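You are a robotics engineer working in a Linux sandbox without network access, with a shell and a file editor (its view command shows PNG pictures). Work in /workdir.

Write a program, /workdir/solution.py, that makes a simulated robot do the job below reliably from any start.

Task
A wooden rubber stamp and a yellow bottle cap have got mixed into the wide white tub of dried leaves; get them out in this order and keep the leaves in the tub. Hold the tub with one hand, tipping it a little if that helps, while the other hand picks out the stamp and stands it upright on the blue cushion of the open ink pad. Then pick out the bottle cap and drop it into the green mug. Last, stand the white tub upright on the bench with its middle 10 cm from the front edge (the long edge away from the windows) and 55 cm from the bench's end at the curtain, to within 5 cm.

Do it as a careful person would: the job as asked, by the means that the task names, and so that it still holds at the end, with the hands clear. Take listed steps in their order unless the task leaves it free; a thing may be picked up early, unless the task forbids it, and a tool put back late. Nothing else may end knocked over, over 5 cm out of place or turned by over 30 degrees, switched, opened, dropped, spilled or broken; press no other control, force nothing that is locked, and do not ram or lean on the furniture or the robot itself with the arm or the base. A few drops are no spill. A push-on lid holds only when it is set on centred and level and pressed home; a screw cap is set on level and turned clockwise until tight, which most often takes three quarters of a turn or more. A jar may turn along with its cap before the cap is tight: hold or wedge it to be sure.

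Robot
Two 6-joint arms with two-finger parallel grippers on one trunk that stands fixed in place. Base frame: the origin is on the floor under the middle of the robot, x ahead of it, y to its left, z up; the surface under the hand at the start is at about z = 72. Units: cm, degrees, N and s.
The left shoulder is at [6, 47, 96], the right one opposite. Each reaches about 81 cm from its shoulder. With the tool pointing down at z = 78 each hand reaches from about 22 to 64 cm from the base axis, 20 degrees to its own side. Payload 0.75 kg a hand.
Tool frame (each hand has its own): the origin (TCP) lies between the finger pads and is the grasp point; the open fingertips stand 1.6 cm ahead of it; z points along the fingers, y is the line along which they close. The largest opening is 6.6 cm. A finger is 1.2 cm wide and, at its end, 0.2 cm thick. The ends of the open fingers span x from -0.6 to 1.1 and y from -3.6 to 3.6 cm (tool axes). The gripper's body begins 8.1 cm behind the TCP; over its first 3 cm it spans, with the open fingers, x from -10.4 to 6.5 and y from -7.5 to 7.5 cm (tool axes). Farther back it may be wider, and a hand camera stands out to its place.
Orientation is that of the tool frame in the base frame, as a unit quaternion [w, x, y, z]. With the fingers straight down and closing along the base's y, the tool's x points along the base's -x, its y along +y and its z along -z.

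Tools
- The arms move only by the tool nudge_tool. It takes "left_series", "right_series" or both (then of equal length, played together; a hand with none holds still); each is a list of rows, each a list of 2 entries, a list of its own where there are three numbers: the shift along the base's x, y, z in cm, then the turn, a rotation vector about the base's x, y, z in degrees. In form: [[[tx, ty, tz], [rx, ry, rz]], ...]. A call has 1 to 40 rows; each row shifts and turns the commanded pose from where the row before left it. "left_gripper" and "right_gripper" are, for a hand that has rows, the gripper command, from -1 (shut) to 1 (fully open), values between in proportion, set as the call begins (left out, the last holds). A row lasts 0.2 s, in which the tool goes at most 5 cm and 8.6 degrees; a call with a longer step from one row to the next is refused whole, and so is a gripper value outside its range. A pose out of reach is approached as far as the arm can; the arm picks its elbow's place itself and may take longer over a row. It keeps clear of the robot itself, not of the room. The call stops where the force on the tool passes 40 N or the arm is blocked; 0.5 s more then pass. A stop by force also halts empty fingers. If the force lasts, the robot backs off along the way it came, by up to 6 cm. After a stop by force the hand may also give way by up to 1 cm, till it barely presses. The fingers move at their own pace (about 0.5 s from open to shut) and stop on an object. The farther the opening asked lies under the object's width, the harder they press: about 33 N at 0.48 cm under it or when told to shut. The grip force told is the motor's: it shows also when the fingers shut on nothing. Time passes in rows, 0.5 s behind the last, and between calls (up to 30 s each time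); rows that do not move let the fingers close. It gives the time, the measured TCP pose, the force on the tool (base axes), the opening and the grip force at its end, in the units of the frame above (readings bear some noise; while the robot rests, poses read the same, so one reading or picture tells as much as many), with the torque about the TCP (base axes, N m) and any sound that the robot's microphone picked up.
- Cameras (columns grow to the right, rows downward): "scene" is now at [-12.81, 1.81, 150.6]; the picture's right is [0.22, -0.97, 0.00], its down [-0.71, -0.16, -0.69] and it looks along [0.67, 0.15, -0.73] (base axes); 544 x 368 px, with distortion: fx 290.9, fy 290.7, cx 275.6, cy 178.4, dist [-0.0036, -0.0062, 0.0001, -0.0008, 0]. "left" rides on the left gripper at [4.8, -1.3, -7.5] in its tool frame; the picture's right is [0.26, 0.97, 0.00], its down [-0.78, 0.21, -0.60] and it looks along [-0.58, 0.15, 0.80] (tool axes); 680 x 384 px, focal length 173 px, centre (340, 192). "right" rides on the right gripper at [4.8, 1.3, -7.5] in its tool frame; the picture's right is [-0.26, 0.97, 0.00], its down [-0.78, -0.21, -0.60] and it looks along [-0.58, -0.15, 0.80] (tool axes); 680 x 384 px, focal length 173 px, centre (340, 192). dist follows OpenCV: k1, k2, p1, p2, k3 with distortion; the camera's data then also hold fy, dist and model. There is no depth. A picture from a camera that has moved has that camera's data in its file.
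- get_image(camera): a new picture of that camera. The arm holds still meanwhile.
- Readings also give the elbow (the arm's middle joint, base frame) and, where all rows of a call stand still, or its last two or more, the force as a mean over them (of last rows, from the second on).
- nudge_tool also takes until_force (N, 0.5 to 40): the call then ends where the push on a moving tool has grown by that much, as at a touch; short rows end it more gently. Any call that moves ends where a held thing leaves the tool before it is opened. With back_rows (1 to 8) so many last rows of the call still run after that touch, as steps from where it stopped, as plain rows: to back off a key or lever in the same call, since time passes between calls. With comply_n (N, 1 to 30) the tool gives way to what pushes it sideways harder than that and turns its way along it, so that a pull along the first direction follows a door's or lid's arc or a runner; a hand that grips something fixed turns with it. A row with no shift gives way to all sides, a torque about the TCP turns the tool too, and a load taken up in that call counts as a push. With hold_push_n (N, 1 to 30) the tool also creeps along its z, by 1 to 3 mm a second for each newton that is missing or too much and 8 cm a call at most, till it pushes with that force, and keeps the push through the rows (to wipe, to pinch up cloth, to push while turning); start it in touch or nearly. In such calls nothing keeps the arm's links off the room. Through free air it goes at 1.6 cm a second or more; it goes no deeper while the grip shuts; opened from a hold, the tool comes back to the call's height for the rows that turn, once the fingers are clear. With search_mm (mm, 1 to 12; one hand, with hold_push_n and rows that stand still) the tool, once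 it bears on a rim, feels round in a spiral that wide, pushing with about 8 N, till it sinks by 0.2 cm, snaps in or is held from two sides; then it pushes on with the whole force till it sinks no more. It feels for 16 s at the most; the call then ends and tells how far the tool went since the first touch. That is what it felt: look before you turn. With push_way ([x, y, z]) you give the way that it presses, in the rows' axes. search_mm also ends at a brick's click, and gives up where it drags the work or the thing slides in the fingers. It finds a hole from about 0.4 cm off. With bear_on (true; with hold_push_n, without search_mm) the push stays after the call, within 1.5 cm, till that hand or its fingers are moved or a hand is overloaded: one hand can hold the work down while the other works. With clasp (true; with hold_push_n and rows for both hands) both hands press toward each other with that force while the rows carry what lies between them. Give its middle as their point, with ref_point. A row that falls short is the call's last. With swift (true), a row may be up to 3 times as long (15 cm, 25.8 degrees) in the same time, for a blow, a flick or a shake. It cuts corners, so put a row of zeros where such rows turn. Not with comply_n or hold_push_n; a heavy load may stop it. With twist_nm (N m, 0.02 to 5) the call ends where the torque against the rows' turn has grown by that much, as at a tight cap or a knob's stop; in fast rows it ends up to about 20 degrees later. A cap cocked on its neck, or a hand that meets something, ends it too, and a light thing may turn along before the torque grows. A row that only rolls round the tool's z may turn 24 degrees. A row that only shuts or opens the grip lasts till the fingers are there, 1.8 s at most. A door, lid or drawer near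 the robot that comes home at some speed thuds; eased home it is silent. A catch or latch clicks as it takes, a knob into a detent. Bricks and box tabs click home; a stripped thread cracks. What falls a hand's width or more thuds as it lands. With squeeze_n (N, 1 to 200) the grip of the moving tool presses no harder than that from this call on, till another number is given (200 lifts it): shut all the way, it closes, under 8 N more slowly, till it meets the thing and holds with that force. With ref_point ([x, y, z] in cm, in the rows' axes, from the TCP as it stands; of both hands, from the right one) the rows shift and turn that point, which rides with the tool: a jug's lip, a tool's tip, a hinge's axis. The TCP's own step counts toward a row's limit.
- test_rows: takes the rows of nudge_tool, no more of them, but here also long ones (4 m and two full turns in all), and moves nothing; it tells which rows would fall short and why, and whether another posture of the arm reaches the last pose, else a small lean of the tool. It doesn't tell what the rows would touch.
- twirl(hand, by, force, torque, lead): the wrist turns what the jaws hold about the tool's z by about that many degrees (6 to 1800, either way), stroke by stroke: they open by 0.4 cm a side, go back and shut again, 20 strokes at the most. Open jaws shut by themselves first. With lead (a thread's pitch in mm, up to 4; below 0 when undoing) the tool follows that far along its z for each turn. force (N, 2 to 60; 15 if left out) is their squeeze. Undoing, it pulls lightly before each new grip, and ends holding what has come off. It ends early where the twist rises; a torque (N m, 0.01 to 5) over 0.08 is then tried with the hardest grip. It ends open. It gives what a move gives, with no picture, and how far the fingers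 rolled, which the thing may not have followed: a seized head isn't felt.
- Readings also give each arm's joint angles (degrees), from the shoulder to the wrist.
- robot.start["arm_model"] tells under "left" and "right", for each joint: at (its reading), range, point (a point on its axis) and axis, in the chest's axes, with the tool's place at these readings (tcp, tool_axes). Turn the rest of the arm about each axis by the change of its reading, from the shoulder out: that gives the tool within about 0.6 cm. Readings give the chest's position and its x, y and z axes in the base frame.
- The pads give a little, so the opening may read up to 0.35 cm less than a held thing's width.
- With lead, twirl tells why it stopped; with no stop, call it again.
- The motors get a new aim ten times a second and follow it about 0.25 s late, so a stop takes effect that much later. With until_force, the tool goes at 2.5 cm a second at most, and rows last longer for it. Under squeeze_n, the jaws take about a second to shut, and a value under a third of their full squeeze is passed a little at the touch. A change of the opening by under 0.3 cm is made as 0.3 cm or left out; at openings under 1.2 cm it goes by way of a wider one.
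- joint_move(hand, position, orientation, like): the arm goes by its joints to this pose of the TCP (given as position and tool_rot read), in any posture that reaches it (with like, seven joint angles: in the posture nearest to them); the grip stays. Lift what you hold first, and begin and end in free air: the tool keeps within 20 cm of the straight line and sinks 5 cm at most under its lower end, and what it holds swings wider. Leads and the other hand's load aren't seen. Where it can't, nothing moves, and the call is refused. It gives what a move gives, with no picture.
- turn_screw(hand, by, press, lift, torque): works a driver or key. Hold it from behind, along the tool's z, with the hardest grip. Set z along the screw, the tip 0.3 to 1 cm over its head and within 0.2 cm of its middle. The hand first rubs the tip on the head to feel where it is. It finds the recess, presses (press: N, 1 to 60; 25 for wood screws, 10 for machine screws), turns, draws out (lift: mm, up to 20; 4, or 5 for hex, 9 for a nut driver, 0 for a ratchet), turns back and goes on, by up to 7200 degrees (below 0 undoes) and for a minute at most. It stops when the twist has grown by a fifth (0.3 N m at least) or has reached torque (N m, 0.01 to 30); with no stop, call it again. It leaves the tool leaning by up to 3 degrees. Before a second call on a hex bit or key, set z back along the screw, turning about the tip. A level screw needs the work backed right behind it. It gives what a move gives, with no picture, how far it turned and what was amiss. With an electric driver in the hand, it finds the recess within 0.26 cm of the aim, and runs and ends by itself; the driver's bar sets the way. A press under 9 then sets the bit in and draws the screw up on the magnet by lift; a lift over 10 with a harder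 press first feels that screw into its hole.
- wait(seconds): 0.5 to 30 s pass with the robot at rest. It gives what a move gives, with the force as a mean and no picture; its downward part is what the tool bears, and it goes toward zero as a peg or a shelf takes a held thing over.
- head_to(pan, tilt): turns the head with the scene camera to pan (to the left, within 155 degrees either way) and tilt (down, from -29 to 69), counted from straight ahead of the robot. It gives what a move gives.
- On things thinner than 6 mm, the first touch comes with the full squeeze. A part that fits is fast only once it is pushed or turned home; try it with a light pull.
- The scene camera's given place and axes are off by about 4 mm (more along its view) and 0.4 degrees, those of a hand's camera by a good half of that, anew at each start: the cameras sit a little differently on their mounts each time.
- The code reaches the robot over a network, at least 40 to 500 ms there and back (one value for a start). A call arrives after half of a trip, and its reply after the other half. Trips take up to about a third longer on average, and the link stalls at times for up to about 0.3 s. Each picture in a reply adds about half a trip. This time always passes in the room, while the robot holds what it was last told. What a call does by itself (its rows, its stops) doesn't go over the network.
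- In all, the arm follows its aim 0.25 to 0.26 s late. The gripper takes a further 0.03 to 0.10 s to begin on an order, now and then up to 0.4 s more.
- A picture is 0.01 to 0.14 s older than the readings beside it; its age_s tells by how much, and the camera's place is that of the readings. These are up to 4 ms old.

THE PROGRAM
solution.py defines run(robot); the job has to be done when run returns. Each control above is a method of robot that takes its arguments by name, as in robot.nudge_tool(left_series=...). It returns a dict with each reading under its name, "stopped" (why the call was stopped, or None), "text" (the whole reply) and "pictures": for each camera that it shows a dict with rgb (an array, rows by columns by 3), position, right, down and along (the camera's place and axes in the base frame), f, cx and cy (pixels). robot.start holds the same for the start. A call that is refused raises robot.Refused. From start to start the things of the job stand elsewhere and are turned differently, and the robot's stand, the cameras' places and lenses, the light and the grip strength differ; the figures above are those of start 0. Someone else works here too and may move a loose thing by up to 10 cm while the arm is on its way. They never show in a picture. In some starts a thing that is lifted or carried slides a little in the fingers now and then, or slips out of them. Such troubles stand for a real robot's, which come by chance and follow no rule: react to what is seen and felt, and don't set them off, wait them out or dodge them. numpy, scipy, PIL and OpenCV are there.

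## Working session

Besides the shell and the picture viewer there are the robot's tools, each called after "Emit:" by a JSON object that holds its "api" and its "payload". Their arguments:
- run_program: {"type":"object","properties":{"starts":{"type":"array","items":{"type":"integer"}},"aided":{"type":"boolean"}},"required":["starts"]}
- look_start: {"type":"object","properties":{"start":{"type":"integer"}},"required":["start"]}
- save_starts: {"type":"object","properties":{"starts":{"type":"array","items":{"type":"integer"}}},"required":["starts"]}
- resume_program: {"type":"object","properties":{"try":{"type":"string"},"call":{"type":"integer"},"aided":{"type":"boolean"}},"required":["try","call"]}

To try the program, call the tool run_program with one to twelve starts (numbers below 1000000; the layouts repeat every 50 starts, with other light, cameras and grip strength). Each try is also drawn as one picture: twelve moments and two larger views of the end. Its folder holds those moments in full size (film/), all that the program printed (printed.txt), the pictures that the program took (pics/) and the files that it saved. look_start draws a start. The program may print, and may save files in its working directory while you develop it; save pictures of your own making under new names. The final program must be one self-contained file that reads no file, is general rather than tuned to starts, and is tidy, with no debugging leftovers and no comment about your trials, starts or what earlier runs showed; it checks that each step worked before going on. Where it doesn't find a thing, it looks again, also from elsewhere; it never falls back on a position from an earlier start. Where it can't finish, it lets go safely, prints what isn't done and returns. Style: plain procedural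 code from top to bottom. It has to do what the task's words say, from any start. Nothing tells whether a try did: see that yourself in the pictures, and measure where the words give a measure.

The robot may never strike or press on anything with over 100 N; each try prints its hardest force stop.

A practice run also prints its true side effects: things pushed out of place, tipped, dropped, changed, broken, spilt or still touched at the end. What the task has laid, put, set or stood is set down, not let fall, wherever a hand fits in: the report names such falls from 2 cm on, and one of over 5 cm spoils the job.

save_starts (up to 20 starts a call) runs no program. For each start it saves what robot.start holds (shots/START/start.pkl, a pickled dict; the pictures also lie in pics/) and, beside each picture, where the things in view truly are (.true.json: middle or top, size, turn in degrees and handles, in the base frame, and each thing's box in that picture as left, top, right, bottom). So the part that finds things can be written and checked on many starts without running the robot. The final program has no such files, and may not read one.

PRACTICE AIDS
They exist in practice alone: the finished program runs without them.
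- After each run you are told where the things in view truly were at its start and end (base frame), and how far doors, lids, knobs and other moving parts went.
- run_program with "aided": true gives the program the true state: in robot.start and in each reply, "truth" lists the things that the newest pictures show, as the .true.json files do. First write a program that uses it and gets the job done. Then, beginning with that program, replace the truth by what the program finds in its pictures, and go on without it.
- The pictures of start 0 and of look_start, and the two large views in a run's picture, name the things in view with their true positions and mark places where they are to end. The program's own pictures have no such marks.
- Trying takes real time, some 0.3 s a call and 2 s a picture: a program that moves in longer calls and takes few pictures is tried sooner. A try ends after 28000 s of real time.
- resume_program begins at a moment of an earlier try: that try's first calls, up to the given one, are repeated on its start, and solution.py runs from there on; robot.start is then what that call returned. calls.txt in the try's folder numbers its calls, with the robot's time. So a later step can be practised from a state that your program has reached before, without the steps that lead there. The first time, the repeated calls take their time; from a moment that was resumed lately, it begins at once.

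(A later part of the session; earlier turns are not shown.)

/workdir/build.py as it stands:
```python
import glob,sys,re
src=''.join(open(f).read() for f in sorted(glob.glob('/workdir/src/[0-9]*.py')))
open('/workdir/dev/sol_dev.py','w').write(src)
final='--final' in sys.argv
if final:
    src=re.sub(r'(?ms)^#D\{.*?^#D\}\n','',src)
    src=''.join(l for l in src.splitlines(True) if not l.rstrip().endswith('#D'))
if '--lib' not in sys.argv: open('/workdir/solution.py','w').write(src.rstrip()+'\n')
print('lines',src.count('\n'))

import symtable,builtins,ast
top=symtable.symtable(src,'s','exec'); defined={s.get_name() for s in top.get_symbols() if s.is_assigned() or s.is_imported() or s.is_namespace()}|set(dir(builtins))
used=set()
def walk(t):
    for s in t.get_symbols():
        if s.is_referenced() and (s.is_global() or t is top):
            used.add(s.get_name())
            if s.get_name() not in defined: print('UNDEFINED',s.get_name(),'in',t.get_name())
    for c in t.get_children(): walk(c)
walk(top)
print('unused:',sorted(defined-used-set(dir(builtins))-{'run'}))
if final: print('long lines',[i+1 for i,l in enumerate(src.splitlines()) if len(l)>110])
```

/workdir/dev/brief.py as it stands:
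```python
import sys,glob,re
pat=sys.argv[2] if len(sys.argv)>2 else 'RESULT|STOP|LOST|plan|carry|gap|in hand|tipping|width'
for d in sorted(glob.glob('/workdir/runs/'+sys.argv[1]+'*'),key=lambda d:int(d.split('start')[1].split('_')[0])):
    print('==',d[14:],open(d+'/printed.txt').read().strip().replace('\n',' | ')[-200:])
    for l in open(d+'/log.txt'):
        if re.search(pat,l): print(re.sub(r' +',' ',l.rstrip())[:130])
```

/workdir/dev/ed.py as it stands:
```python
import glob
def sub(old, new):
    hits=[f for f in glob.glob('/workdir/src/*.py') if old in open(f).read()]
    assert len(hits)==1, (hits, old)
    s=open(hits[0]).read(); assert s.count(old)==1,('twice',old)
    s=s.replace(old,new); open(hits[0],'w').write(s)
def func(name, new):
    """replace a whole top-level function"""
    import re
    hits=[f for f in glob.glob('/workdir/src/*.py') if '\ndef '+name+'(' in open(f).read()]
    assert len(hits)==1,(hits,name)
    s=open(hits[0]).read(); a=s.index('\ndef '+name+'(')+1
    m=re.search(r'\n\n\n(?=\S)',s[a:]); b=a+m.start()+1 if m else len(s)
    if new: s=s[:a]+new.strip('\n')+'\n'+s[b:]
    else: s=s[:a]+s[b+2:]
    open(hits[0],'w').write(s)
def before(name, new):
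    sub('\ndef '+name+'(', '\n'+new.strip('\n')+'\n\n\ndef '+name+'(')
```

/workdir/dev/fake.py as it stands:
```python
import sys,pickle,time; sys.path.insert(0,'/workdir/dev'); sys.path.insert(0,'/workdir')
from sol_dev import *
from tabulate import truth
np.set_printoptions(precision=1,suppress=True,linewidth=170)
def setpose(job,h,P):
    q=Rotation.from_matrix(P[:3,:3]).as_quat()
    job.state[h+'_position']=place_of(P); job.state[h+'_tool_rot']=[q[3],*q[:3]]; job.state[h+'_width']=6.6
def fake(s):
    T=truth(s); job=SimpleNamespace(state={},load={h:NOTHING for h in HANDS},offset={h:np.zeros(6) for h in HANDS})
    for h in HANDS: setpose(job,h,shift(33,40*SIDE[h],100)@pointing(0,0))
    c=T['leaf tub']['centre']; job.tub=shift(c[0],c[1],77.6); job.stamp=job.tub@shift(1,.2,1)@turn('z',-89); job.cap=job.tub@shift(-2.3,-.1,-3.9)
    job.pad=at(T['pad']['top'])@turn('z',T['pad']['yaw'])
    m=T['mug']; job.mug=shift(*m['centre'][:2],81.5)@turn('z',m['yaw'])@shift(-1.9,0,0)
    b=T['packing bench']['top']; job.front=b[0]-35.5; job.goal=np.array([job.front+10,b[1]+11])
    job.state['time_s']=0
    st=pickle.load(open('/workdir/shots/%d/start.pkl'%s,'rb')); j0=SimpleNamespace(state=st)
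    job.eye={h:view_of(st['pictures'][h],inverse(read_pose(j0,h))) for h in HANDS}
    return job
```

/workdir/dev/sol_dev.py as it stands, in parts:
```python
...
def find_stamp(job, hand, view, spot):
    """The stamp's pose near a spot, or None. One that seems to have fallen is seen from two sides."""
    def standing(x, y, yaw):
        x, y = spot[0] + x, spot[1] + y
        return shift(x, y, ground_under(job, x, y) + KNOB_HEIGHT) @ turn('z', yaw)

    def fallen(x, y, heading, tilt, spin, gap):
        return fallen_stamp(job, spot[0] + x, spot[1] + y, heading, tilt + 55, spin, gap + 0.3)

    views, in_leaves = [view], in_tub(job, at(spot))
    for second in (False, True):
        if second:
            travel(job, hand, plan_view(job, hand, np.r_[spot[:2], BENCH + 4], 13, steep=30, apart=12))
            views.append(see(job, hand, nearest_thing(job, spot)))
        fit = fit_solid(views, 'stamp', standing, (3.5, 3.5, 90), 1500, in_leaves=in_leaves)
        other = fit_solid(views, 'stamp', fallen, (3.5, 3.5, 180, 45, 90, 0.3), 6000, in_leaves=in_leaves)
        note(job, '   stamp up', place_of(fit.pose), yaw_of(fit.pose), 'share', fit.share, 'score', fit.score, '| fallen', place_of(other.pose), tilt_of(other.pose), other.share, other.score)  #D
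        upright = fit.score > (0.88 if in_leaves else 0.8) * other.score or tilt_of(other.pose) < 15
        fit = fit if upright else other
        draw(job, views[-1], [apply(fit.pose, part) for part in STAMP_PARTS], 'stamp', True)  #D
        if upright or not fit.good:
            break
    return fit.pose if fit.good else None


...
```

```bash
cd /workdir && cat src/60_task.py src/70_debug.py
```

```text
# ----------------------------------------------------------------------------------- the tub

def take_hold(job, hand, grip):
    """Pinch the tub's wall; False if the tub is elsewhere than planned for, or was missed."""
    planned = place_of(job.tub)
    park(job, OTHER[hand])
    set_fingers(job, hand, RIM_OPENING)
    survey(job)
    if norm(place_of(job.tub) - planned) > 2.5:
        return False
    travel(job, hand, plan_glance(job, hand, job.tub @ rim_grip(*grip), 'tub', 5))
    if see(job, hand, 'tub').found is None or norm(place_of(job.tub) - planned) > 2.5:
        return False
    if not travel(job, hand, job.tub @ rim_grip(*grip, 3.5)):
        return False
    see(job, hand, 'tub')
    if norm(place_of(job.tub) - planned) > 2.5:
        return False
    job.holder, job.grip = hand, grip
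    target = job.tub @ rim_grip(*grip)
    if move(job, hand, target, pace=1.2) and is_at(job, hand, target, 1.2):
        rest(job, hand)
        note(job, '   pinch', grip, 'off', place_of(inverse(job.tub @ rim_grip(*grip)) @ pose_now(job, hand)))  #D
        for opening in (2.35, 1.8, 1.25):   # shutting in one go would jolt the leaves
            set_fingers(job, hand, opening)
        set_fingers(job, hand, 0, squeeze=2)
        if 0.12 < set_fingers(job, hand, 0) < 1.5:
            see_only(job, hand)  #D
            return True
    let_go_of_tub(job)
    return False


def let_go_of_tub(job):
    hand, job.holder = job.holder, None
    if hand is not None:
        set_fingers(job, hand, RIM_OPENING)
        raised = pose_now(job, hand) @ inverse(rim_grip(*job.grip)) @ rim_grip(*job.grip, 6)
        move(job, hand, raised, corrections=0)
        park(job, hand)


def carry_tub(job, end, yaw=None):
    """Carry the tub just above the bench to a spot and set it down there."""
    plan = min((plan_carry(job, hand, end, yaw) for hand in HANDS), key=lambda plan: plan.price)
    note(job, 'carry', plan)  #D
    hand = plan.hand
    if not take_hold(job, hand, plan.grip):
        return
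    start, held, lift = job.tub, rim_grip(*plan.grip), shift(0, 0, 0.9)
    tubs = tub_path(start, plan.end, plan.yaw, plan.bow, np.linspace(0, 1, 13))
    if move(job, hand, lift @ start @ held, pace=0.6, corrections=1) and sweep(job, hand, lift @ tubs @ held):
        see_only(job, hand)  #D
        move(job, hand, tubs[-1] @ held, pace=0.5, corrections=1)
    note(job, '   width', opening_of(job, hand))  #D
    now = pose_now(job, hand) @ inverse(held)
    moved = shift(*place_of(now)[:2], place_of(start)[2]) @ turn('z', yaw_of(now)) @ inverse(start)
    for name in [name for name in SOLIDS if in_tub(job, getattr(job, name))] + ['tub']:
        setattr(job, name, moved @ getattr(job, name))
    let_go_of_tub(job)
    survey(job)


# ------------------------------------------------------------------- taking the stamp or the cap

def prepare(job, hand, name, planner, with_hold, attempt):
    """Plan to take a thing and have the other hand hold the tub, if that is asked for.

    Gives the plan, or None if the tub was first moved to a handier place or nothing could be done.
    """
    plan = planner(job, hand, with_hold, False)
    note(job, 'plan', name, with_hold, plan.price, plan.best)  #D
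    if in_tub(job, getattr(job, name)) and plan.price > min(1.7 + attempt, PRICE_LIMIT - 1):
        better = planner(job, hand, with_hold, True)
        note(job, 'plan moved', name, better.price, better.best)  #D
        if better.price < min(plan.price - 0.8, PRICE_LIMIT):
            carry_tub(job, place_of(better.tub)[:2], better.yaw)
            return None
    if plan.price > PRICE_LIMIT or with_hold and not take_hold(job, OTHER[hand], plan.grip):
        return None
    return plan


def back_off(job, hand, name):
    """Draw the fingers back along themselves until they are clear of the stamp or the cap."""
    near = norm(place_of(pose_now(job, hand)) - place_of(getattr(job, name)))
    move(job, hand, pose_now(job, hand) @ shift(0, 0, -over(8 - near)), tolerance=1, corrections=0)


def pick(job, hand, name, planner, plan, squeeze):
    """Go to the stamp or the cap along the fingers, correcting by sight, and grip it.

    The grasp is planned anew until a look confirms it. Gives that plan, or None if nothing was gripped.
    """
    set_fingers(job, hand, plan.opening)
    for distance in (8, 4.5, 4.5, 4.5):
        arrived = travel(job, hand, getattr(job, name) @ plan.grasp @ shift(0, 0, -distance))
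        change = refit(job, hand, name) if arrived else None
        if change is None:
            break
        if distance < 5 and change < 0.45:
            target = getattr(job, name) @ plan.grasp
            arrived = move(job, hand, target, pace=1.0) and is_at(job, hand, target, 1.2)
            note(job, '   gap', between_hands(hand, pose_now(job, hand), plan.opening, pose_now(job, OTHER[hand]), 0.9), 'off', place_of(inverse(target) @ pose_now(job, hand)))  #D
            see_only(job, hand)  #D
            if arrived and set_fingers(job, hand, 0, squeeze) > 1:
                job.taken_at = pose_now(job, hand)
                return plan
            set_fingers(job, hand, plan.opening)
            break
        plan = planner(job, hand, False, False)
        note(job, 'replan', name, plan.price, plan.best)  #D
        if plan.price > PRICE_LIMIT:
            break
    back_off(job, hand, name)
    return None


def holds(job, hand):
    """Whether a hand still has what it took; the fingers shut when that slips out."""
    if opening_of(job, hand) < 1:
        note(job, 'LOST', hand)  #D
        see_only(job, hand)  #D
        job.load[hand] = NOTHING
    return len(job.load[hand]) > 0


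def release(job, hand, opening):
    set_fingers(job, hand, opening)
    job.load[hand] = NOTHING
    move(job, hand, pose_now(job, hand) @ shift(0, 0, -7), corrections=0)


# --------------------------------------------------------------------------------- the stamp

def grasp_in_hand(job, hand, grasp, spun=20):
    """Measure how the stamp hangs in the hand; gives the tool's pose in the stamp's frame.

    `spun` tells how far the stamp may have turned about its own axis.
    """
    tool, view = pose_now(job, hand), take_view(job, hand)

    def pose_for(x, y, z, swing, spin):
        return tool @ shift(x, y, z) @ turn('y', swing) @ inverse(grasp) @ turn('z', spin)

    rough = fit_solid([view], 'stamp', pose_for, (1.2, 0.3, 1.2, 40, spun), 2500, prior=25).pose
    fit = fit_solid([view], 'stamp', lambda x, y, z, *angles: rough @ shift(x, y, z) @ twist(*angles),
                    (0.5, 0.5, 0.5, 12, 12, 12), prior=25)
    note(job, '   in hand', place_of(inverse(tool) @ fit.pose @ grasp), rotation_between(np.eye(4), grasp @ inverse(tool) @ fit.pose), fit.share, 'width', opening_of(job, hand))  #D
    draw(job, view, [apply(fit.pose, part) for part in STAMP_PARTS], 'in hand', True)  #D
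    if fit.share > 0.55:
        grasp = inverse(fit.pose) @ tool
        job.load[hand] = apply(inverse(grasp), STAMP_POINTS)
    return grasp


def stand_stamp(job, hand, grasp):
    """Lift the stamp, tip the leaves off it, take it to the cushion, set it down and let go."""
    among_leaves = in_tub(job, job.stamp)
    job.stamp, job.load[hand] = None, apply(inverse(grasp), STAMP_POINTS)
    move(job, hand, shift(0, 0, STAMP_LIFT + 0.5) @ pose_now(job, hand), pace=1.2, tolerance=0.7)
    if among_leaves and holds(job, hand):
        poses = plan_tipping(job, hand, grasp)
        if sweep(job, hand, poses):
            job.state = job.robot.wait(seconds=0.7)
            see_only(job, hand)  #D
            sweep(job, hand, poses[::-1])
    for attempt in range(5):
        if not holds(job, hand):
            return
        grasp = grasp_in_hand(job, hand, grasp, 20 if attempt else 90)
        place = plan_placing(job, hand, grasp)
        travel(job, hand, plan_glance(job, hand, job.pad @ place @ grasp, 'pad', 4 + attempt))
        if see(job, hand, 'pad', 0.6 - 0.06 * attempt).moved > 3:
            survey(job)
            continue
        travel(job, hand, shift(0, 0, 3) @ job.pad @ place @ grasp)
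        for height in (1.2, -0.4):
            if not holds(job, hand):
                return
            grasp = grasp_in_hand(job, hand, grasp)
            move(job, hand, shift(0, 0, height) @ job.pad @ place @ grasp, pace=1.0, corrections=1)
        if is_at(job, hand, job.pad @ place @ grasp, 1.5):
            job.stamp = pose_now(job, hand) @ inverse(grasp)
            release(job, hand, FULL_OPENING)
            return
        move(job, hand, shift(0, 0, 4) @ pose_now(job, hand), corrections=0)
    raise Unfinished('the cushion could not be reached with the stamp')


def stands_on_cushion(job):
    corners = apply(inverse(job.pad) @ job.stamp, STAMP_PARTS[0])
    note(job, 'RESULT stamp', place_of(inverse(job.pad) @ job.stamp), wrap(yaw_of(job.stamp) - yaw_of(job.pad), 180), tilt_of(job.stamp))  #D
    return tilt_of(job.stamp) < 1 and (abs(corners[:, :2]) < np.array(CUSHION_SIZE) / 2 + 0.2).all()


def put_stamp(job):
    hand = 'left' if place_of(job.pad)[1] > place_of(job.mug)[1] else 'right'
    for attempt in range(12):
        if not locate(job, hand, 'stamp'):
            raise Unfinished('the stamp was not found')
        if stands_on_cushion(job):
            return
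        with_hold = in_tub(job, job.stamp) and attempt < 8
        plan = prepare(job, hand, 'stamp', plan_stamp, with_hold, attempt)
        plan = plan and pick(job, hand, 'stamp', plan_stamp, plan, squeeze=200)
        if plan:
            stand_stamp(job, hand, plan.grasp)
        let_go_of_tub(job)
    raise Unfinished('the stamp could not be stood on the cushion')


# ----------------------------------------------------------------------------------- the cap

def drop_cap(job, hand):
    """Lift the cap, take it just over the mug's mouth and let go; False if it slipped out before."""
    job.cap, job.load[hand] = None, np.vstack([circle(CAP_RADIUS + 0.3, z, 8) for z in (0.8, 2)])
    move(job, hand, plan_lift(job, hand), pace=1.0, corrections=0)
    see_only(job, hand)  #D
    for attempt in range(3):
        if not holds(job, hand):
            return False
        look_at(job, hand, 'mug', 9)
        load = apply(pose_now(job, hand), job.load[hand])
        step = place_of(job.mug) - (*load.mean(0)[:2], load[:, 2].min() - 0.8)
        move(job, hand, at(step) @ pose_now(job, hand), pace=1.2)
        if see(job, hand, 'mug').moved < 1.2:
            break
    held = holds(job, hand)
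    release(job, hand, CAP_OPENING + 0.6)
    return held


def cap_in_mug(job, hand):
    view = look_at(job, hand, 'mug', 7, steep=4)
    amount = patches(view, 'shaded yellow', np.r_[place_of(job.mug)[:2], BENCH + 1.8], 3, 0.8)[0][1]
    note(job, 'RESULT cap in mug', amount)  #D
    return amount > 0.1


def put_cap(job):
    hand = 'left' if place_of(job.mug)[1] > place_of(job.pad)[1] else 'right'
    job.cap = job.tub
    for attempt in range(12):
        if not locate(job, hand, 'cap'):
            if cap_in_mug(job, hand):
                return
            raise Unfinished('the cap was not found')
        with_hold = in_tub(job, job.cap) and attempt < 6
        plan = prepare(job, hand, 'cap', plan_cap, with_hold, attempt)
        plan = plan and pick(job, hand, 'cap', plan_cap, plan, squeeze=15)
        dropped = plan and drop_cap(job, hand)
        let_go_of_tub(job)
        if dropped and cap_in_mug(job, hand):
            return
    raise Unfinished('the cap could not be taken')


# ----------------------------------------------------------------------------------- the job

def put_tub(job):
    for attempt in range(6):
        find_things(job, ['tub'])
        note(job, 'RESULT tub', place_of(job.tub)[:2] - job.goal, 'goal', job.goal)  #D
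        if attempt > 0 and norm(place_of(job.tub)[:2] - job.goal) < 2.5:
            return
        carry_tub(job, job.goal)
    raise Unfinished('the tub does not stand at its place')


def clear_hands(job):
    """Put back what a hand still holds, let go of the tub and take both hands away."""
    for hand in HANDS:
        if len(job.load[hand]) and holds(job, hand):
            travel(job, hand, shift(0, 0, STAMP_LIFT) @ job.taken_at)
            move(job, hand, job.taken_at, pace=1.0)
            release(job, hand, CAP_OPENING)
    let_go_of_tub(job)
    for hand in HANDS:
        park(job, hand)


def run(robot):
    job = SimpleNamespace(robot=robot, state=robot.start, holder=None, grip=None, taken_at=None,
                          tub=None, pad=None, mug=None, stamp=None, cap=None, front=None, goal=None,
                          load={hand: NOTHING for hand in HANDS},
                          offset={hand: np.zeros(6) for hand in HANDS},
                          spread={hand: np.diag(JOINT_DOUBT ** 2) for hand in HANDS})
    job.aim = {hand: joints_read(job, hand) for hand in HANDS}
    job.learnt_at = dict(job.aim)
    job.eye = {hand: view_of(robot.start['pictures'][hand], inverse(read_pose(job, hand))) for hand in HANDS}
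    job.pictures, job.drawn = [], []  #D
    setup_debug(job)  #D
    steps = [('stand the stamp on the cushion', put_stamp), ('drop the cap into the mug', put_cap),
             ('stand the tub at its place', put_tub), ('check that the stamp still stands', put_stamp)]
    try:
        end = find_end(job, find_things(job, OUTLINES))
        job.stamp = shift(0, 0, 1) @ job.tub
        job.front = find_front(job)
        job.goal = np.array([job.front + GOAL_FROM_FRONT, end - GOAL_FROM_END])
        while steps:
            steps[0][1](job)
            steps.pop(0)
        print('Done: the stamp is on the cushion, the cap in the mug and the tub at its place.')
    except (Unfinished, robot.Refused) as trouble:
        print(f'Stopped, since {trouble}. Not done: ' + '; '.join(what for what, _ in steps) + '.')
    except Exception:  #D
        import traceback; traceback.print_exc(file=__import__('sys').stdout)  #D
    clear_hands(job)
    dump(job)  #D
#D{
import pickle
def fmt(a):
    if isinstance(a, (np.ndarray, list, tuple)):
        return '[' + ' '.join(fmt(v) for v in a) + ']'
    if isinstance(a, (float, np.floating)):
        return '%.2f' % a if abs(a) < 10 else '%.1f' % a
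    if isinstance(a, SimpleNamespace):
        return ' '.join(k + '=' + fmt(v) for k, v in vars(a).items())
    return str(a)
LINES = []
def note(job, *a, level=1):
    LINES.append('%5.1f ' % job.state['time_s'] + ' '.join(fmt(v) for v in a))
def draw(job, view, sets, label, hull=False):
    again = job.drawn and job.drawn[-1][0] == len(job.pictures)
    im = job.drawn.pop()[1] if again else view.rgb.copy()
    for pts in sets:
        u = np.int32(np.clip(project(view, pts), -999, 1999) * 16)
        if hull:
            cv2.polylines(im, [cv2.convexHull(u)], True, (0, 255, 255), 1, cv2.LINE_AA, 4)
        else:
            for p in u: cv2.circle(im, (int(p[0]), int(p[1])), 12, (255, 0, 0), -1, cv2.LINE_AA, 4)
    cv2.putText(im, '%d %s' % (len(job.pictures) - 1, label), (4, 355 if again else 378 if len(im) > 370 else 364), 0, 0.7, (255, 255, 0), 2)
    job.drawn.append((len(job.pictures), im))
def see_only(job, cam):
    draw(job, take_view(job, cam), [], cam)
SABOTAGE = False
def setup_debug(job):
    job.rng = np.random.default_rng(int(abs(job.state['left_position'][0] * 1000 + job.state['right_position'][2] * 77000)))
    job.drop_at = {'left': job.rng.uniform(3, 75), 'right': job.rng.uniform(3, 22)} if SABOTAGE else {}
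def sabotage(job, hand, rows):
    if hand not in job.drop_at or not len(job.load[hand]): return False
    n = int(job.drop_at[hand]); job.drop_at[hand] -= len(rows)
    if n >= len(rows): return False
    del job.drop_at[hand]
    job.robot.nudge_tool(**{hand + '_series': rows[:max(n, 1)]})
    job.state = job.robot.nudge_tool(**{hand + '_series': [[[0, 0, 0], [0, 0, 0]]] * 3, hand + '_gripper': 0.4})
    set_fingers(job, hand, 0)
    note(job, 'SABOTAGE', hand, place_of(pose_now(job, hand)))
    job.aim[hand] = joints_read(job, hand)
    return True
def dump(job):
    open('log.txt', 'w').write('\n'.join(LINES) + '\n')
    pickle.dump(dict(pictures=job.pictures, drawn=job.drawn), open('log.pkl', 'wb'))
    print('time', job.state['time_s'], 'pictures', len(job.pictures))
#D}
```

```bash
cd /workdir && cat dev/t14.py | head -60; ls runs | tail -30
```

```text
import sys,re,pickle,time,glob; sys.path.insert(0,'/workdir/dev')
import numpy as np, cv2
import sol_dev as S
from sol_dev import *
from fake import fake
ims=[]
for run in sorted(glob.glob('/workdir/runs/02[23]_*'))[-12:]:
    s=int(run.split('start')[1]); L=open(run+'/log.txt').read().split('\n')
    d=pickle.load(open(run+'/log.pkl','rb'))
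    k=[i for i,l in enumerate(L) if 'in hand' in l]
    if not k: continue
    k=k[0]
    best=[float(v) for v in re.search(r'\[(.*)\]',[l for l in L[:k] if 'replan stamp' in l][-1]).group(1).split()]
    pic=int(re.search(r'pic (\d+)',[l for l in L[:k] if ' pic ' in l][-1]).group(1))
    width=float(L[k].split()[-1])
    job=fake(s); hand='left'
    job.state=dict(job.state); job.state['left_width']=width
    tool=pose_now(job,hand)
    def take_view(job,cam):
        v=view_of(d['pictures'][pic]); v.camera=tool@job.eye[hand].camera
        v.fingers=[apply(inverse(v.camera)@tool,finger_points(width,[side])) for side in (-1,1)]
        return v
    S.take_view=take_view; job.pictures=[0]; job.drawn=[]
    t=time.time(); g=grasp_in_hand(job,hand,stamp_grasp(*best[:5]))
    print(s,'%.1fs'%(time.time()-t),S.LINES[-1]); ims.append(job.drawn[-1][1][:300,170:510])
while len(ims)%4: ims.append(ims[0]*0)
cv2.imwrite('/tmp/m.png',np.vstack([np.hstack(ims[i:i+4]) for i in range(0,len(ims),4)])[...,::-1])
022_start16
022_start17
023_start10
023_start11
023_start12
023_start18
023_start19
023_start20
024_start19
025_start20
026_start19
027_start20
028_start21
028_start22
028_start23
028_start24
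028_start25
029_start23
030_start23
031_start23
032_start23
033_start26
033_start27
033_start28
033_start29
033_start30
033_start31
034_start30
035_start30
036_start30
```

```bash
cd /workdir && sed -i "s#runs/02\[23\]_\*#runs/0[23][33]_*#" dev/t14.py && python dev/t14.py; python dev/brief.py 033 "in hand" | head -40
```

```text
10 0.4s   0.0    in hand [-0.30 0.27 -0.44] [1.53 0.37 2.53] 0.91 width 2.59
11 0.4s   0.0    in hand [0.19 0.08 -1.09] [-7.38 -1.67 6.08] 0.94 width 2.45
12 0.3s   0.0    in hand [0.20 -0.05 -0.60] [0.62 -6.43 5.31] 0.98 width 2.51
18 0.3s   0.0    in hand [0.34 -0.22 -0.51] [-2.96 0.87 -1.38] 0.98 width 2.55
19 0.3s   0.0    in hand [0.30 -0.13 -0.09] [-4.08 -2.39 -0.34] 0.97 width 2.66
20 0.3s   0.0    in hand [-0.01 -0.65 -0.92] [5.07 -0.86 -30.4] 0.84 width 2.42
26 0.3s   0.0    in hand [0.49 0.05 1.41] [1.11 -38.3 0.60] 0.67 width 2.58
27 0.3s   0.0    in hand [0.87 0.12 1.27] [-4.08 -40.7 -3.06] 0.57 width 2.46
28 0.3s   0.0    in hand [0.65 0.55 0.66] [-3.86 -38.5 -7.43] 0.62 width 2.58
29 0.3s   0.0    in hand [0.57 0.11 1.27] [-17.1 -33.4 -14.4] 0.58 width 2.31
30 0.3s   0.0    in hand [0.77 0.11 1.26] [16.7 41.5 -18.7] 0.62 width 2.30
31 0.3s   0.0    in hand [0.83 0.03 1.33] [-6.35 -15.6 -21.8] 0.60 width 2.54
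== 033_start26 Done: the stamp is on the cushion, the cap in the mug and the tub at its place. | time 370.3 pictures 44
165.2 in hand [0.59 -0.06 -0.67] [-2.28 0.50 4.79] 0.95 width 2.58
173.9 in hand [0.44 0.63 -0.61] [-6.64 -10.9 -0.78] 0.83 width 2.58
178.8 in hand [-0.29 0.03 0.36] [-0.17 5.25 1.81] 0.81 width 2.58
== 033_start27 Done: the stamp is on the cushion, the cap in the mug and the tub at its place. | time 347.6 pictures 51
 74.0 in hand [0.53 -0.23 -0.79] [0.38 6.36 8.21] 0.97 width 2.46
 81.3 in hand [-0.07 -0.00 -0.02] [-0.01 -2.17 1.13] 0.98 width 2.46
 83.5 in hand [0.11 0.01 -0.07] [-0.26 -1.70 0.03] 0.97 width 2.46
== 033_start28 Done: the stamp is on the cushion, the cap in the mug and the tub at its place. | time 348.7 pictures 51
 85.3 in hand [0.33 -0.15 -0.67] [0.10 4.20 -0.12] 0.96 width 2.58
 92.9 in hand [0.02 -0.03 0.04] [0.68 -2.37 -0.20] 0.96 width 2.58
 94.8 in hand [0.04 -0.01 0.01] [-0.37 -0.38 0.55] 0.96 width 2.58
== 033_start29 Done: the stamp is on the cushion, the cap in the mug and the tub at its place. | time 343.3 pictures 44
 95.0 in hand [-0.35 0.02 -1.29] [-17.5 -14.7 5.66] 0.95 width 2.31
111.9 in hand [0.58 -0.33 0.47] [-12.3 -7.30 2.21] 0.75 width 2.11
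115.0 in hand [-0.75 -0.13 -0.83] [11.6 5.81 -4.25] 0.85 width 2.11
== 033_start30 Done: the stamp is on the cushion, the cap in the mug and the tub at its place. | time 304.0 pictures 46
 80.2 in hand [0.81 0.10 -1.33] [-3.19 -5.61 14.5] 0.97 width 2.30
 87.7 in hand [0.05 0.14 -0.10] [3.14 1.76 1.48] 0.82 width 2.30
 89.6 in hand [-0.04 0.05 0.18] [-0.95 -0.85 -1.10] 0.84 width 2.30
== 033_start31 Done: the stamp is on the cushion, the cap in the mug and the tub at its place. | time 373.0 pictures 51
155.9 in hand [-0.08 -0.30 -0.24] [6.22 4.37 -25.2] 0.98 width 2.54
163.5 in hand [0.25 -0.12 0.03] [-2.15 -2.96 0.82] 0.94 width 2.54
165.2 in hand [-0.14 -0.03 -0.03] [1.19 2.33 -0.91] 0.93 width 2.54
```

View /tmp/m.png

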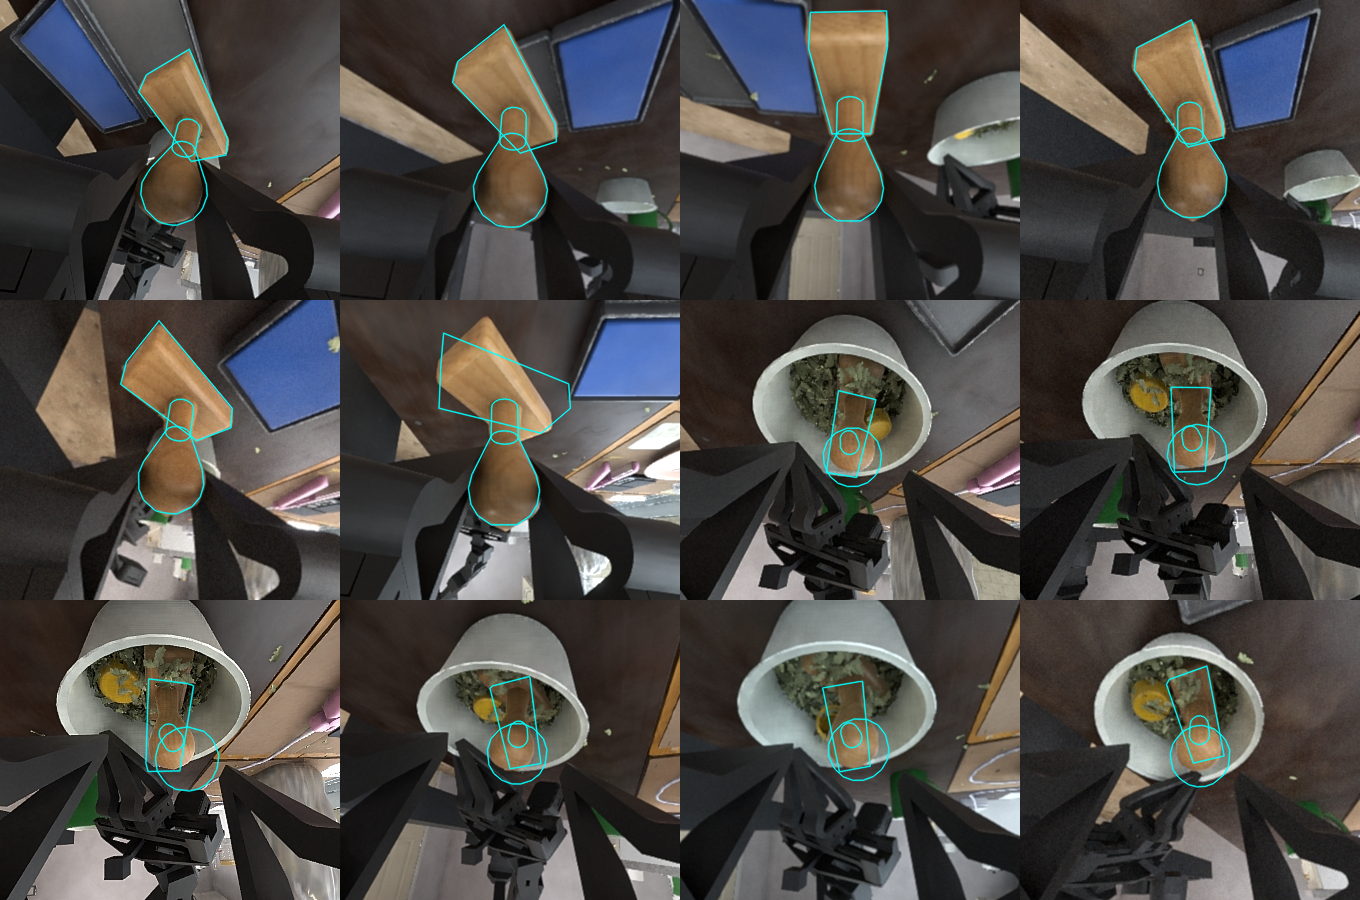

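```bash
cd /workdir && sed -i "s#    width=float#    pic+=3*('033' in run)\n    width=float#; s#stamp_grasp(\*best\[:5\]))#stamp_grasp(*best[:5]),90)#" dev/t14.py && python dev/t14.py
```

```text
10 0.4s   0.0    in hand [-0.36 0.26 -0.26] [2.50 1.21 2.96] 0.91 width 2.59
11 0.3s   0.0    in hand [0.22 0.07 -1.12] [-7.68 -2.55 5.84] 0.94 width 2.45
12 0.4s   0.0    in hand [0.28 -0.08 -0.70] [0.47 -5.39 5.13] 0.97 width 2.51
18 0.4s   0.0    in hand [0.38 -0.31 -0.66] [-1.99 -0.02 -0.92] 0.96 width 2.55
19 0.4s   0.0    in hand [0.30 -0.10 -0.11] [-3.72 -2.65 -0.55] 0.97 width 2.66
20 0.4s   0.0    in hand [-0.09 -0.66 -1.01] [4.83 1.00 -64.9] 0.97 width 2.42
26 0.4s   0.0    in hand [0.61 0.05 -0.69] [-1.30 -4.54 5.27] 0.94 width 2.58
27 0.3s   0.0    in hand [0.62 0.01 -0.75] [0.26 4.46 8.49] 0.96 width 2.46
28 0.3s   0.0    in hand [-0.08 -0.26 -0.44] [-0.40 4.34 -0.74] 0.97 width 2.58
29 0.4s   0.0    in hand [-0.51 0.02 -1.31] [-20.6 -16.4 6.49] 0.95 width 2.31
30 0.4s   0.0    in hand [0.48 0.18 -1.30] [-0.56 -2.41 15.3] 0.97 width 2.30
31 0.4s   0.0    in hand [0.11 -0.42 -0.17] [6.07 3.11 -23.9] 0.97 width 2.54
```

View /tmp/m.png

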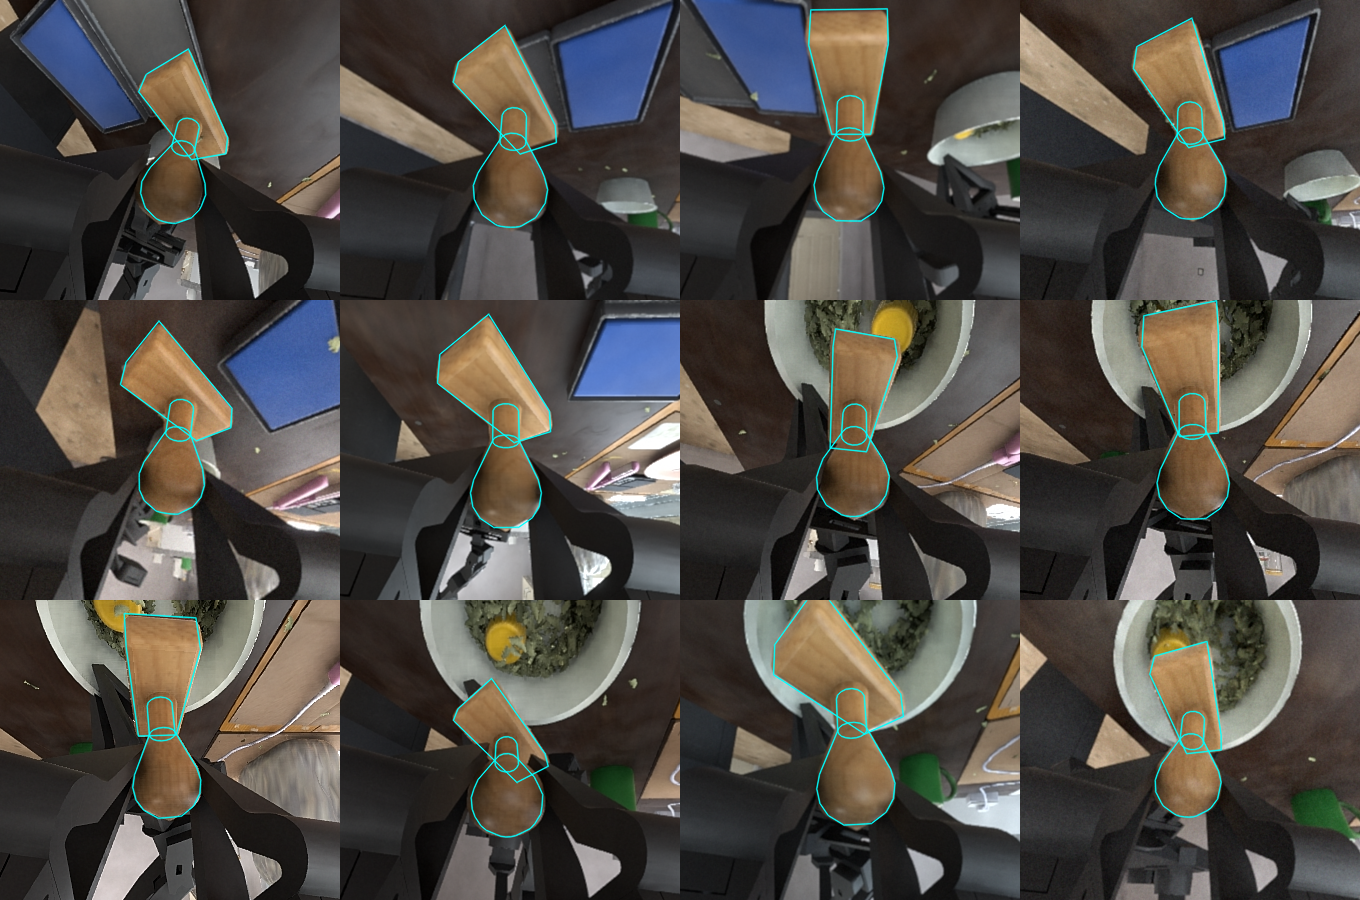

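```bash
cd /workdir && cat > /tmp/e.py <<'E'
import sys; sys.path.insert(0,'/workdir/dev')
from ed import *
sub("heading, tilt + 55, spin, gap + 0.3)","heading, tilt + 60, spin, gap + 0.3)")
sub("(3.5, 3.5, 180, 45, 90, 0.3), 6000","(3.5, 3.5, 180, 50, 90, 0.3), 6000")
sub("        if upright or not fit.good:\n            break\n","        if not fit.good or upright and (in_leaves or fit.share > 0.75):\n            break\n")
sub("One that seems to have fallen is seen from two sides.","One that may have fallen is seen from two sides.")
E
python /tmp/e.py && python build.py && rm -rf dev/src_v6 && cp -r src dev/src_v6
```

```text
lines 1603
unused: []
```

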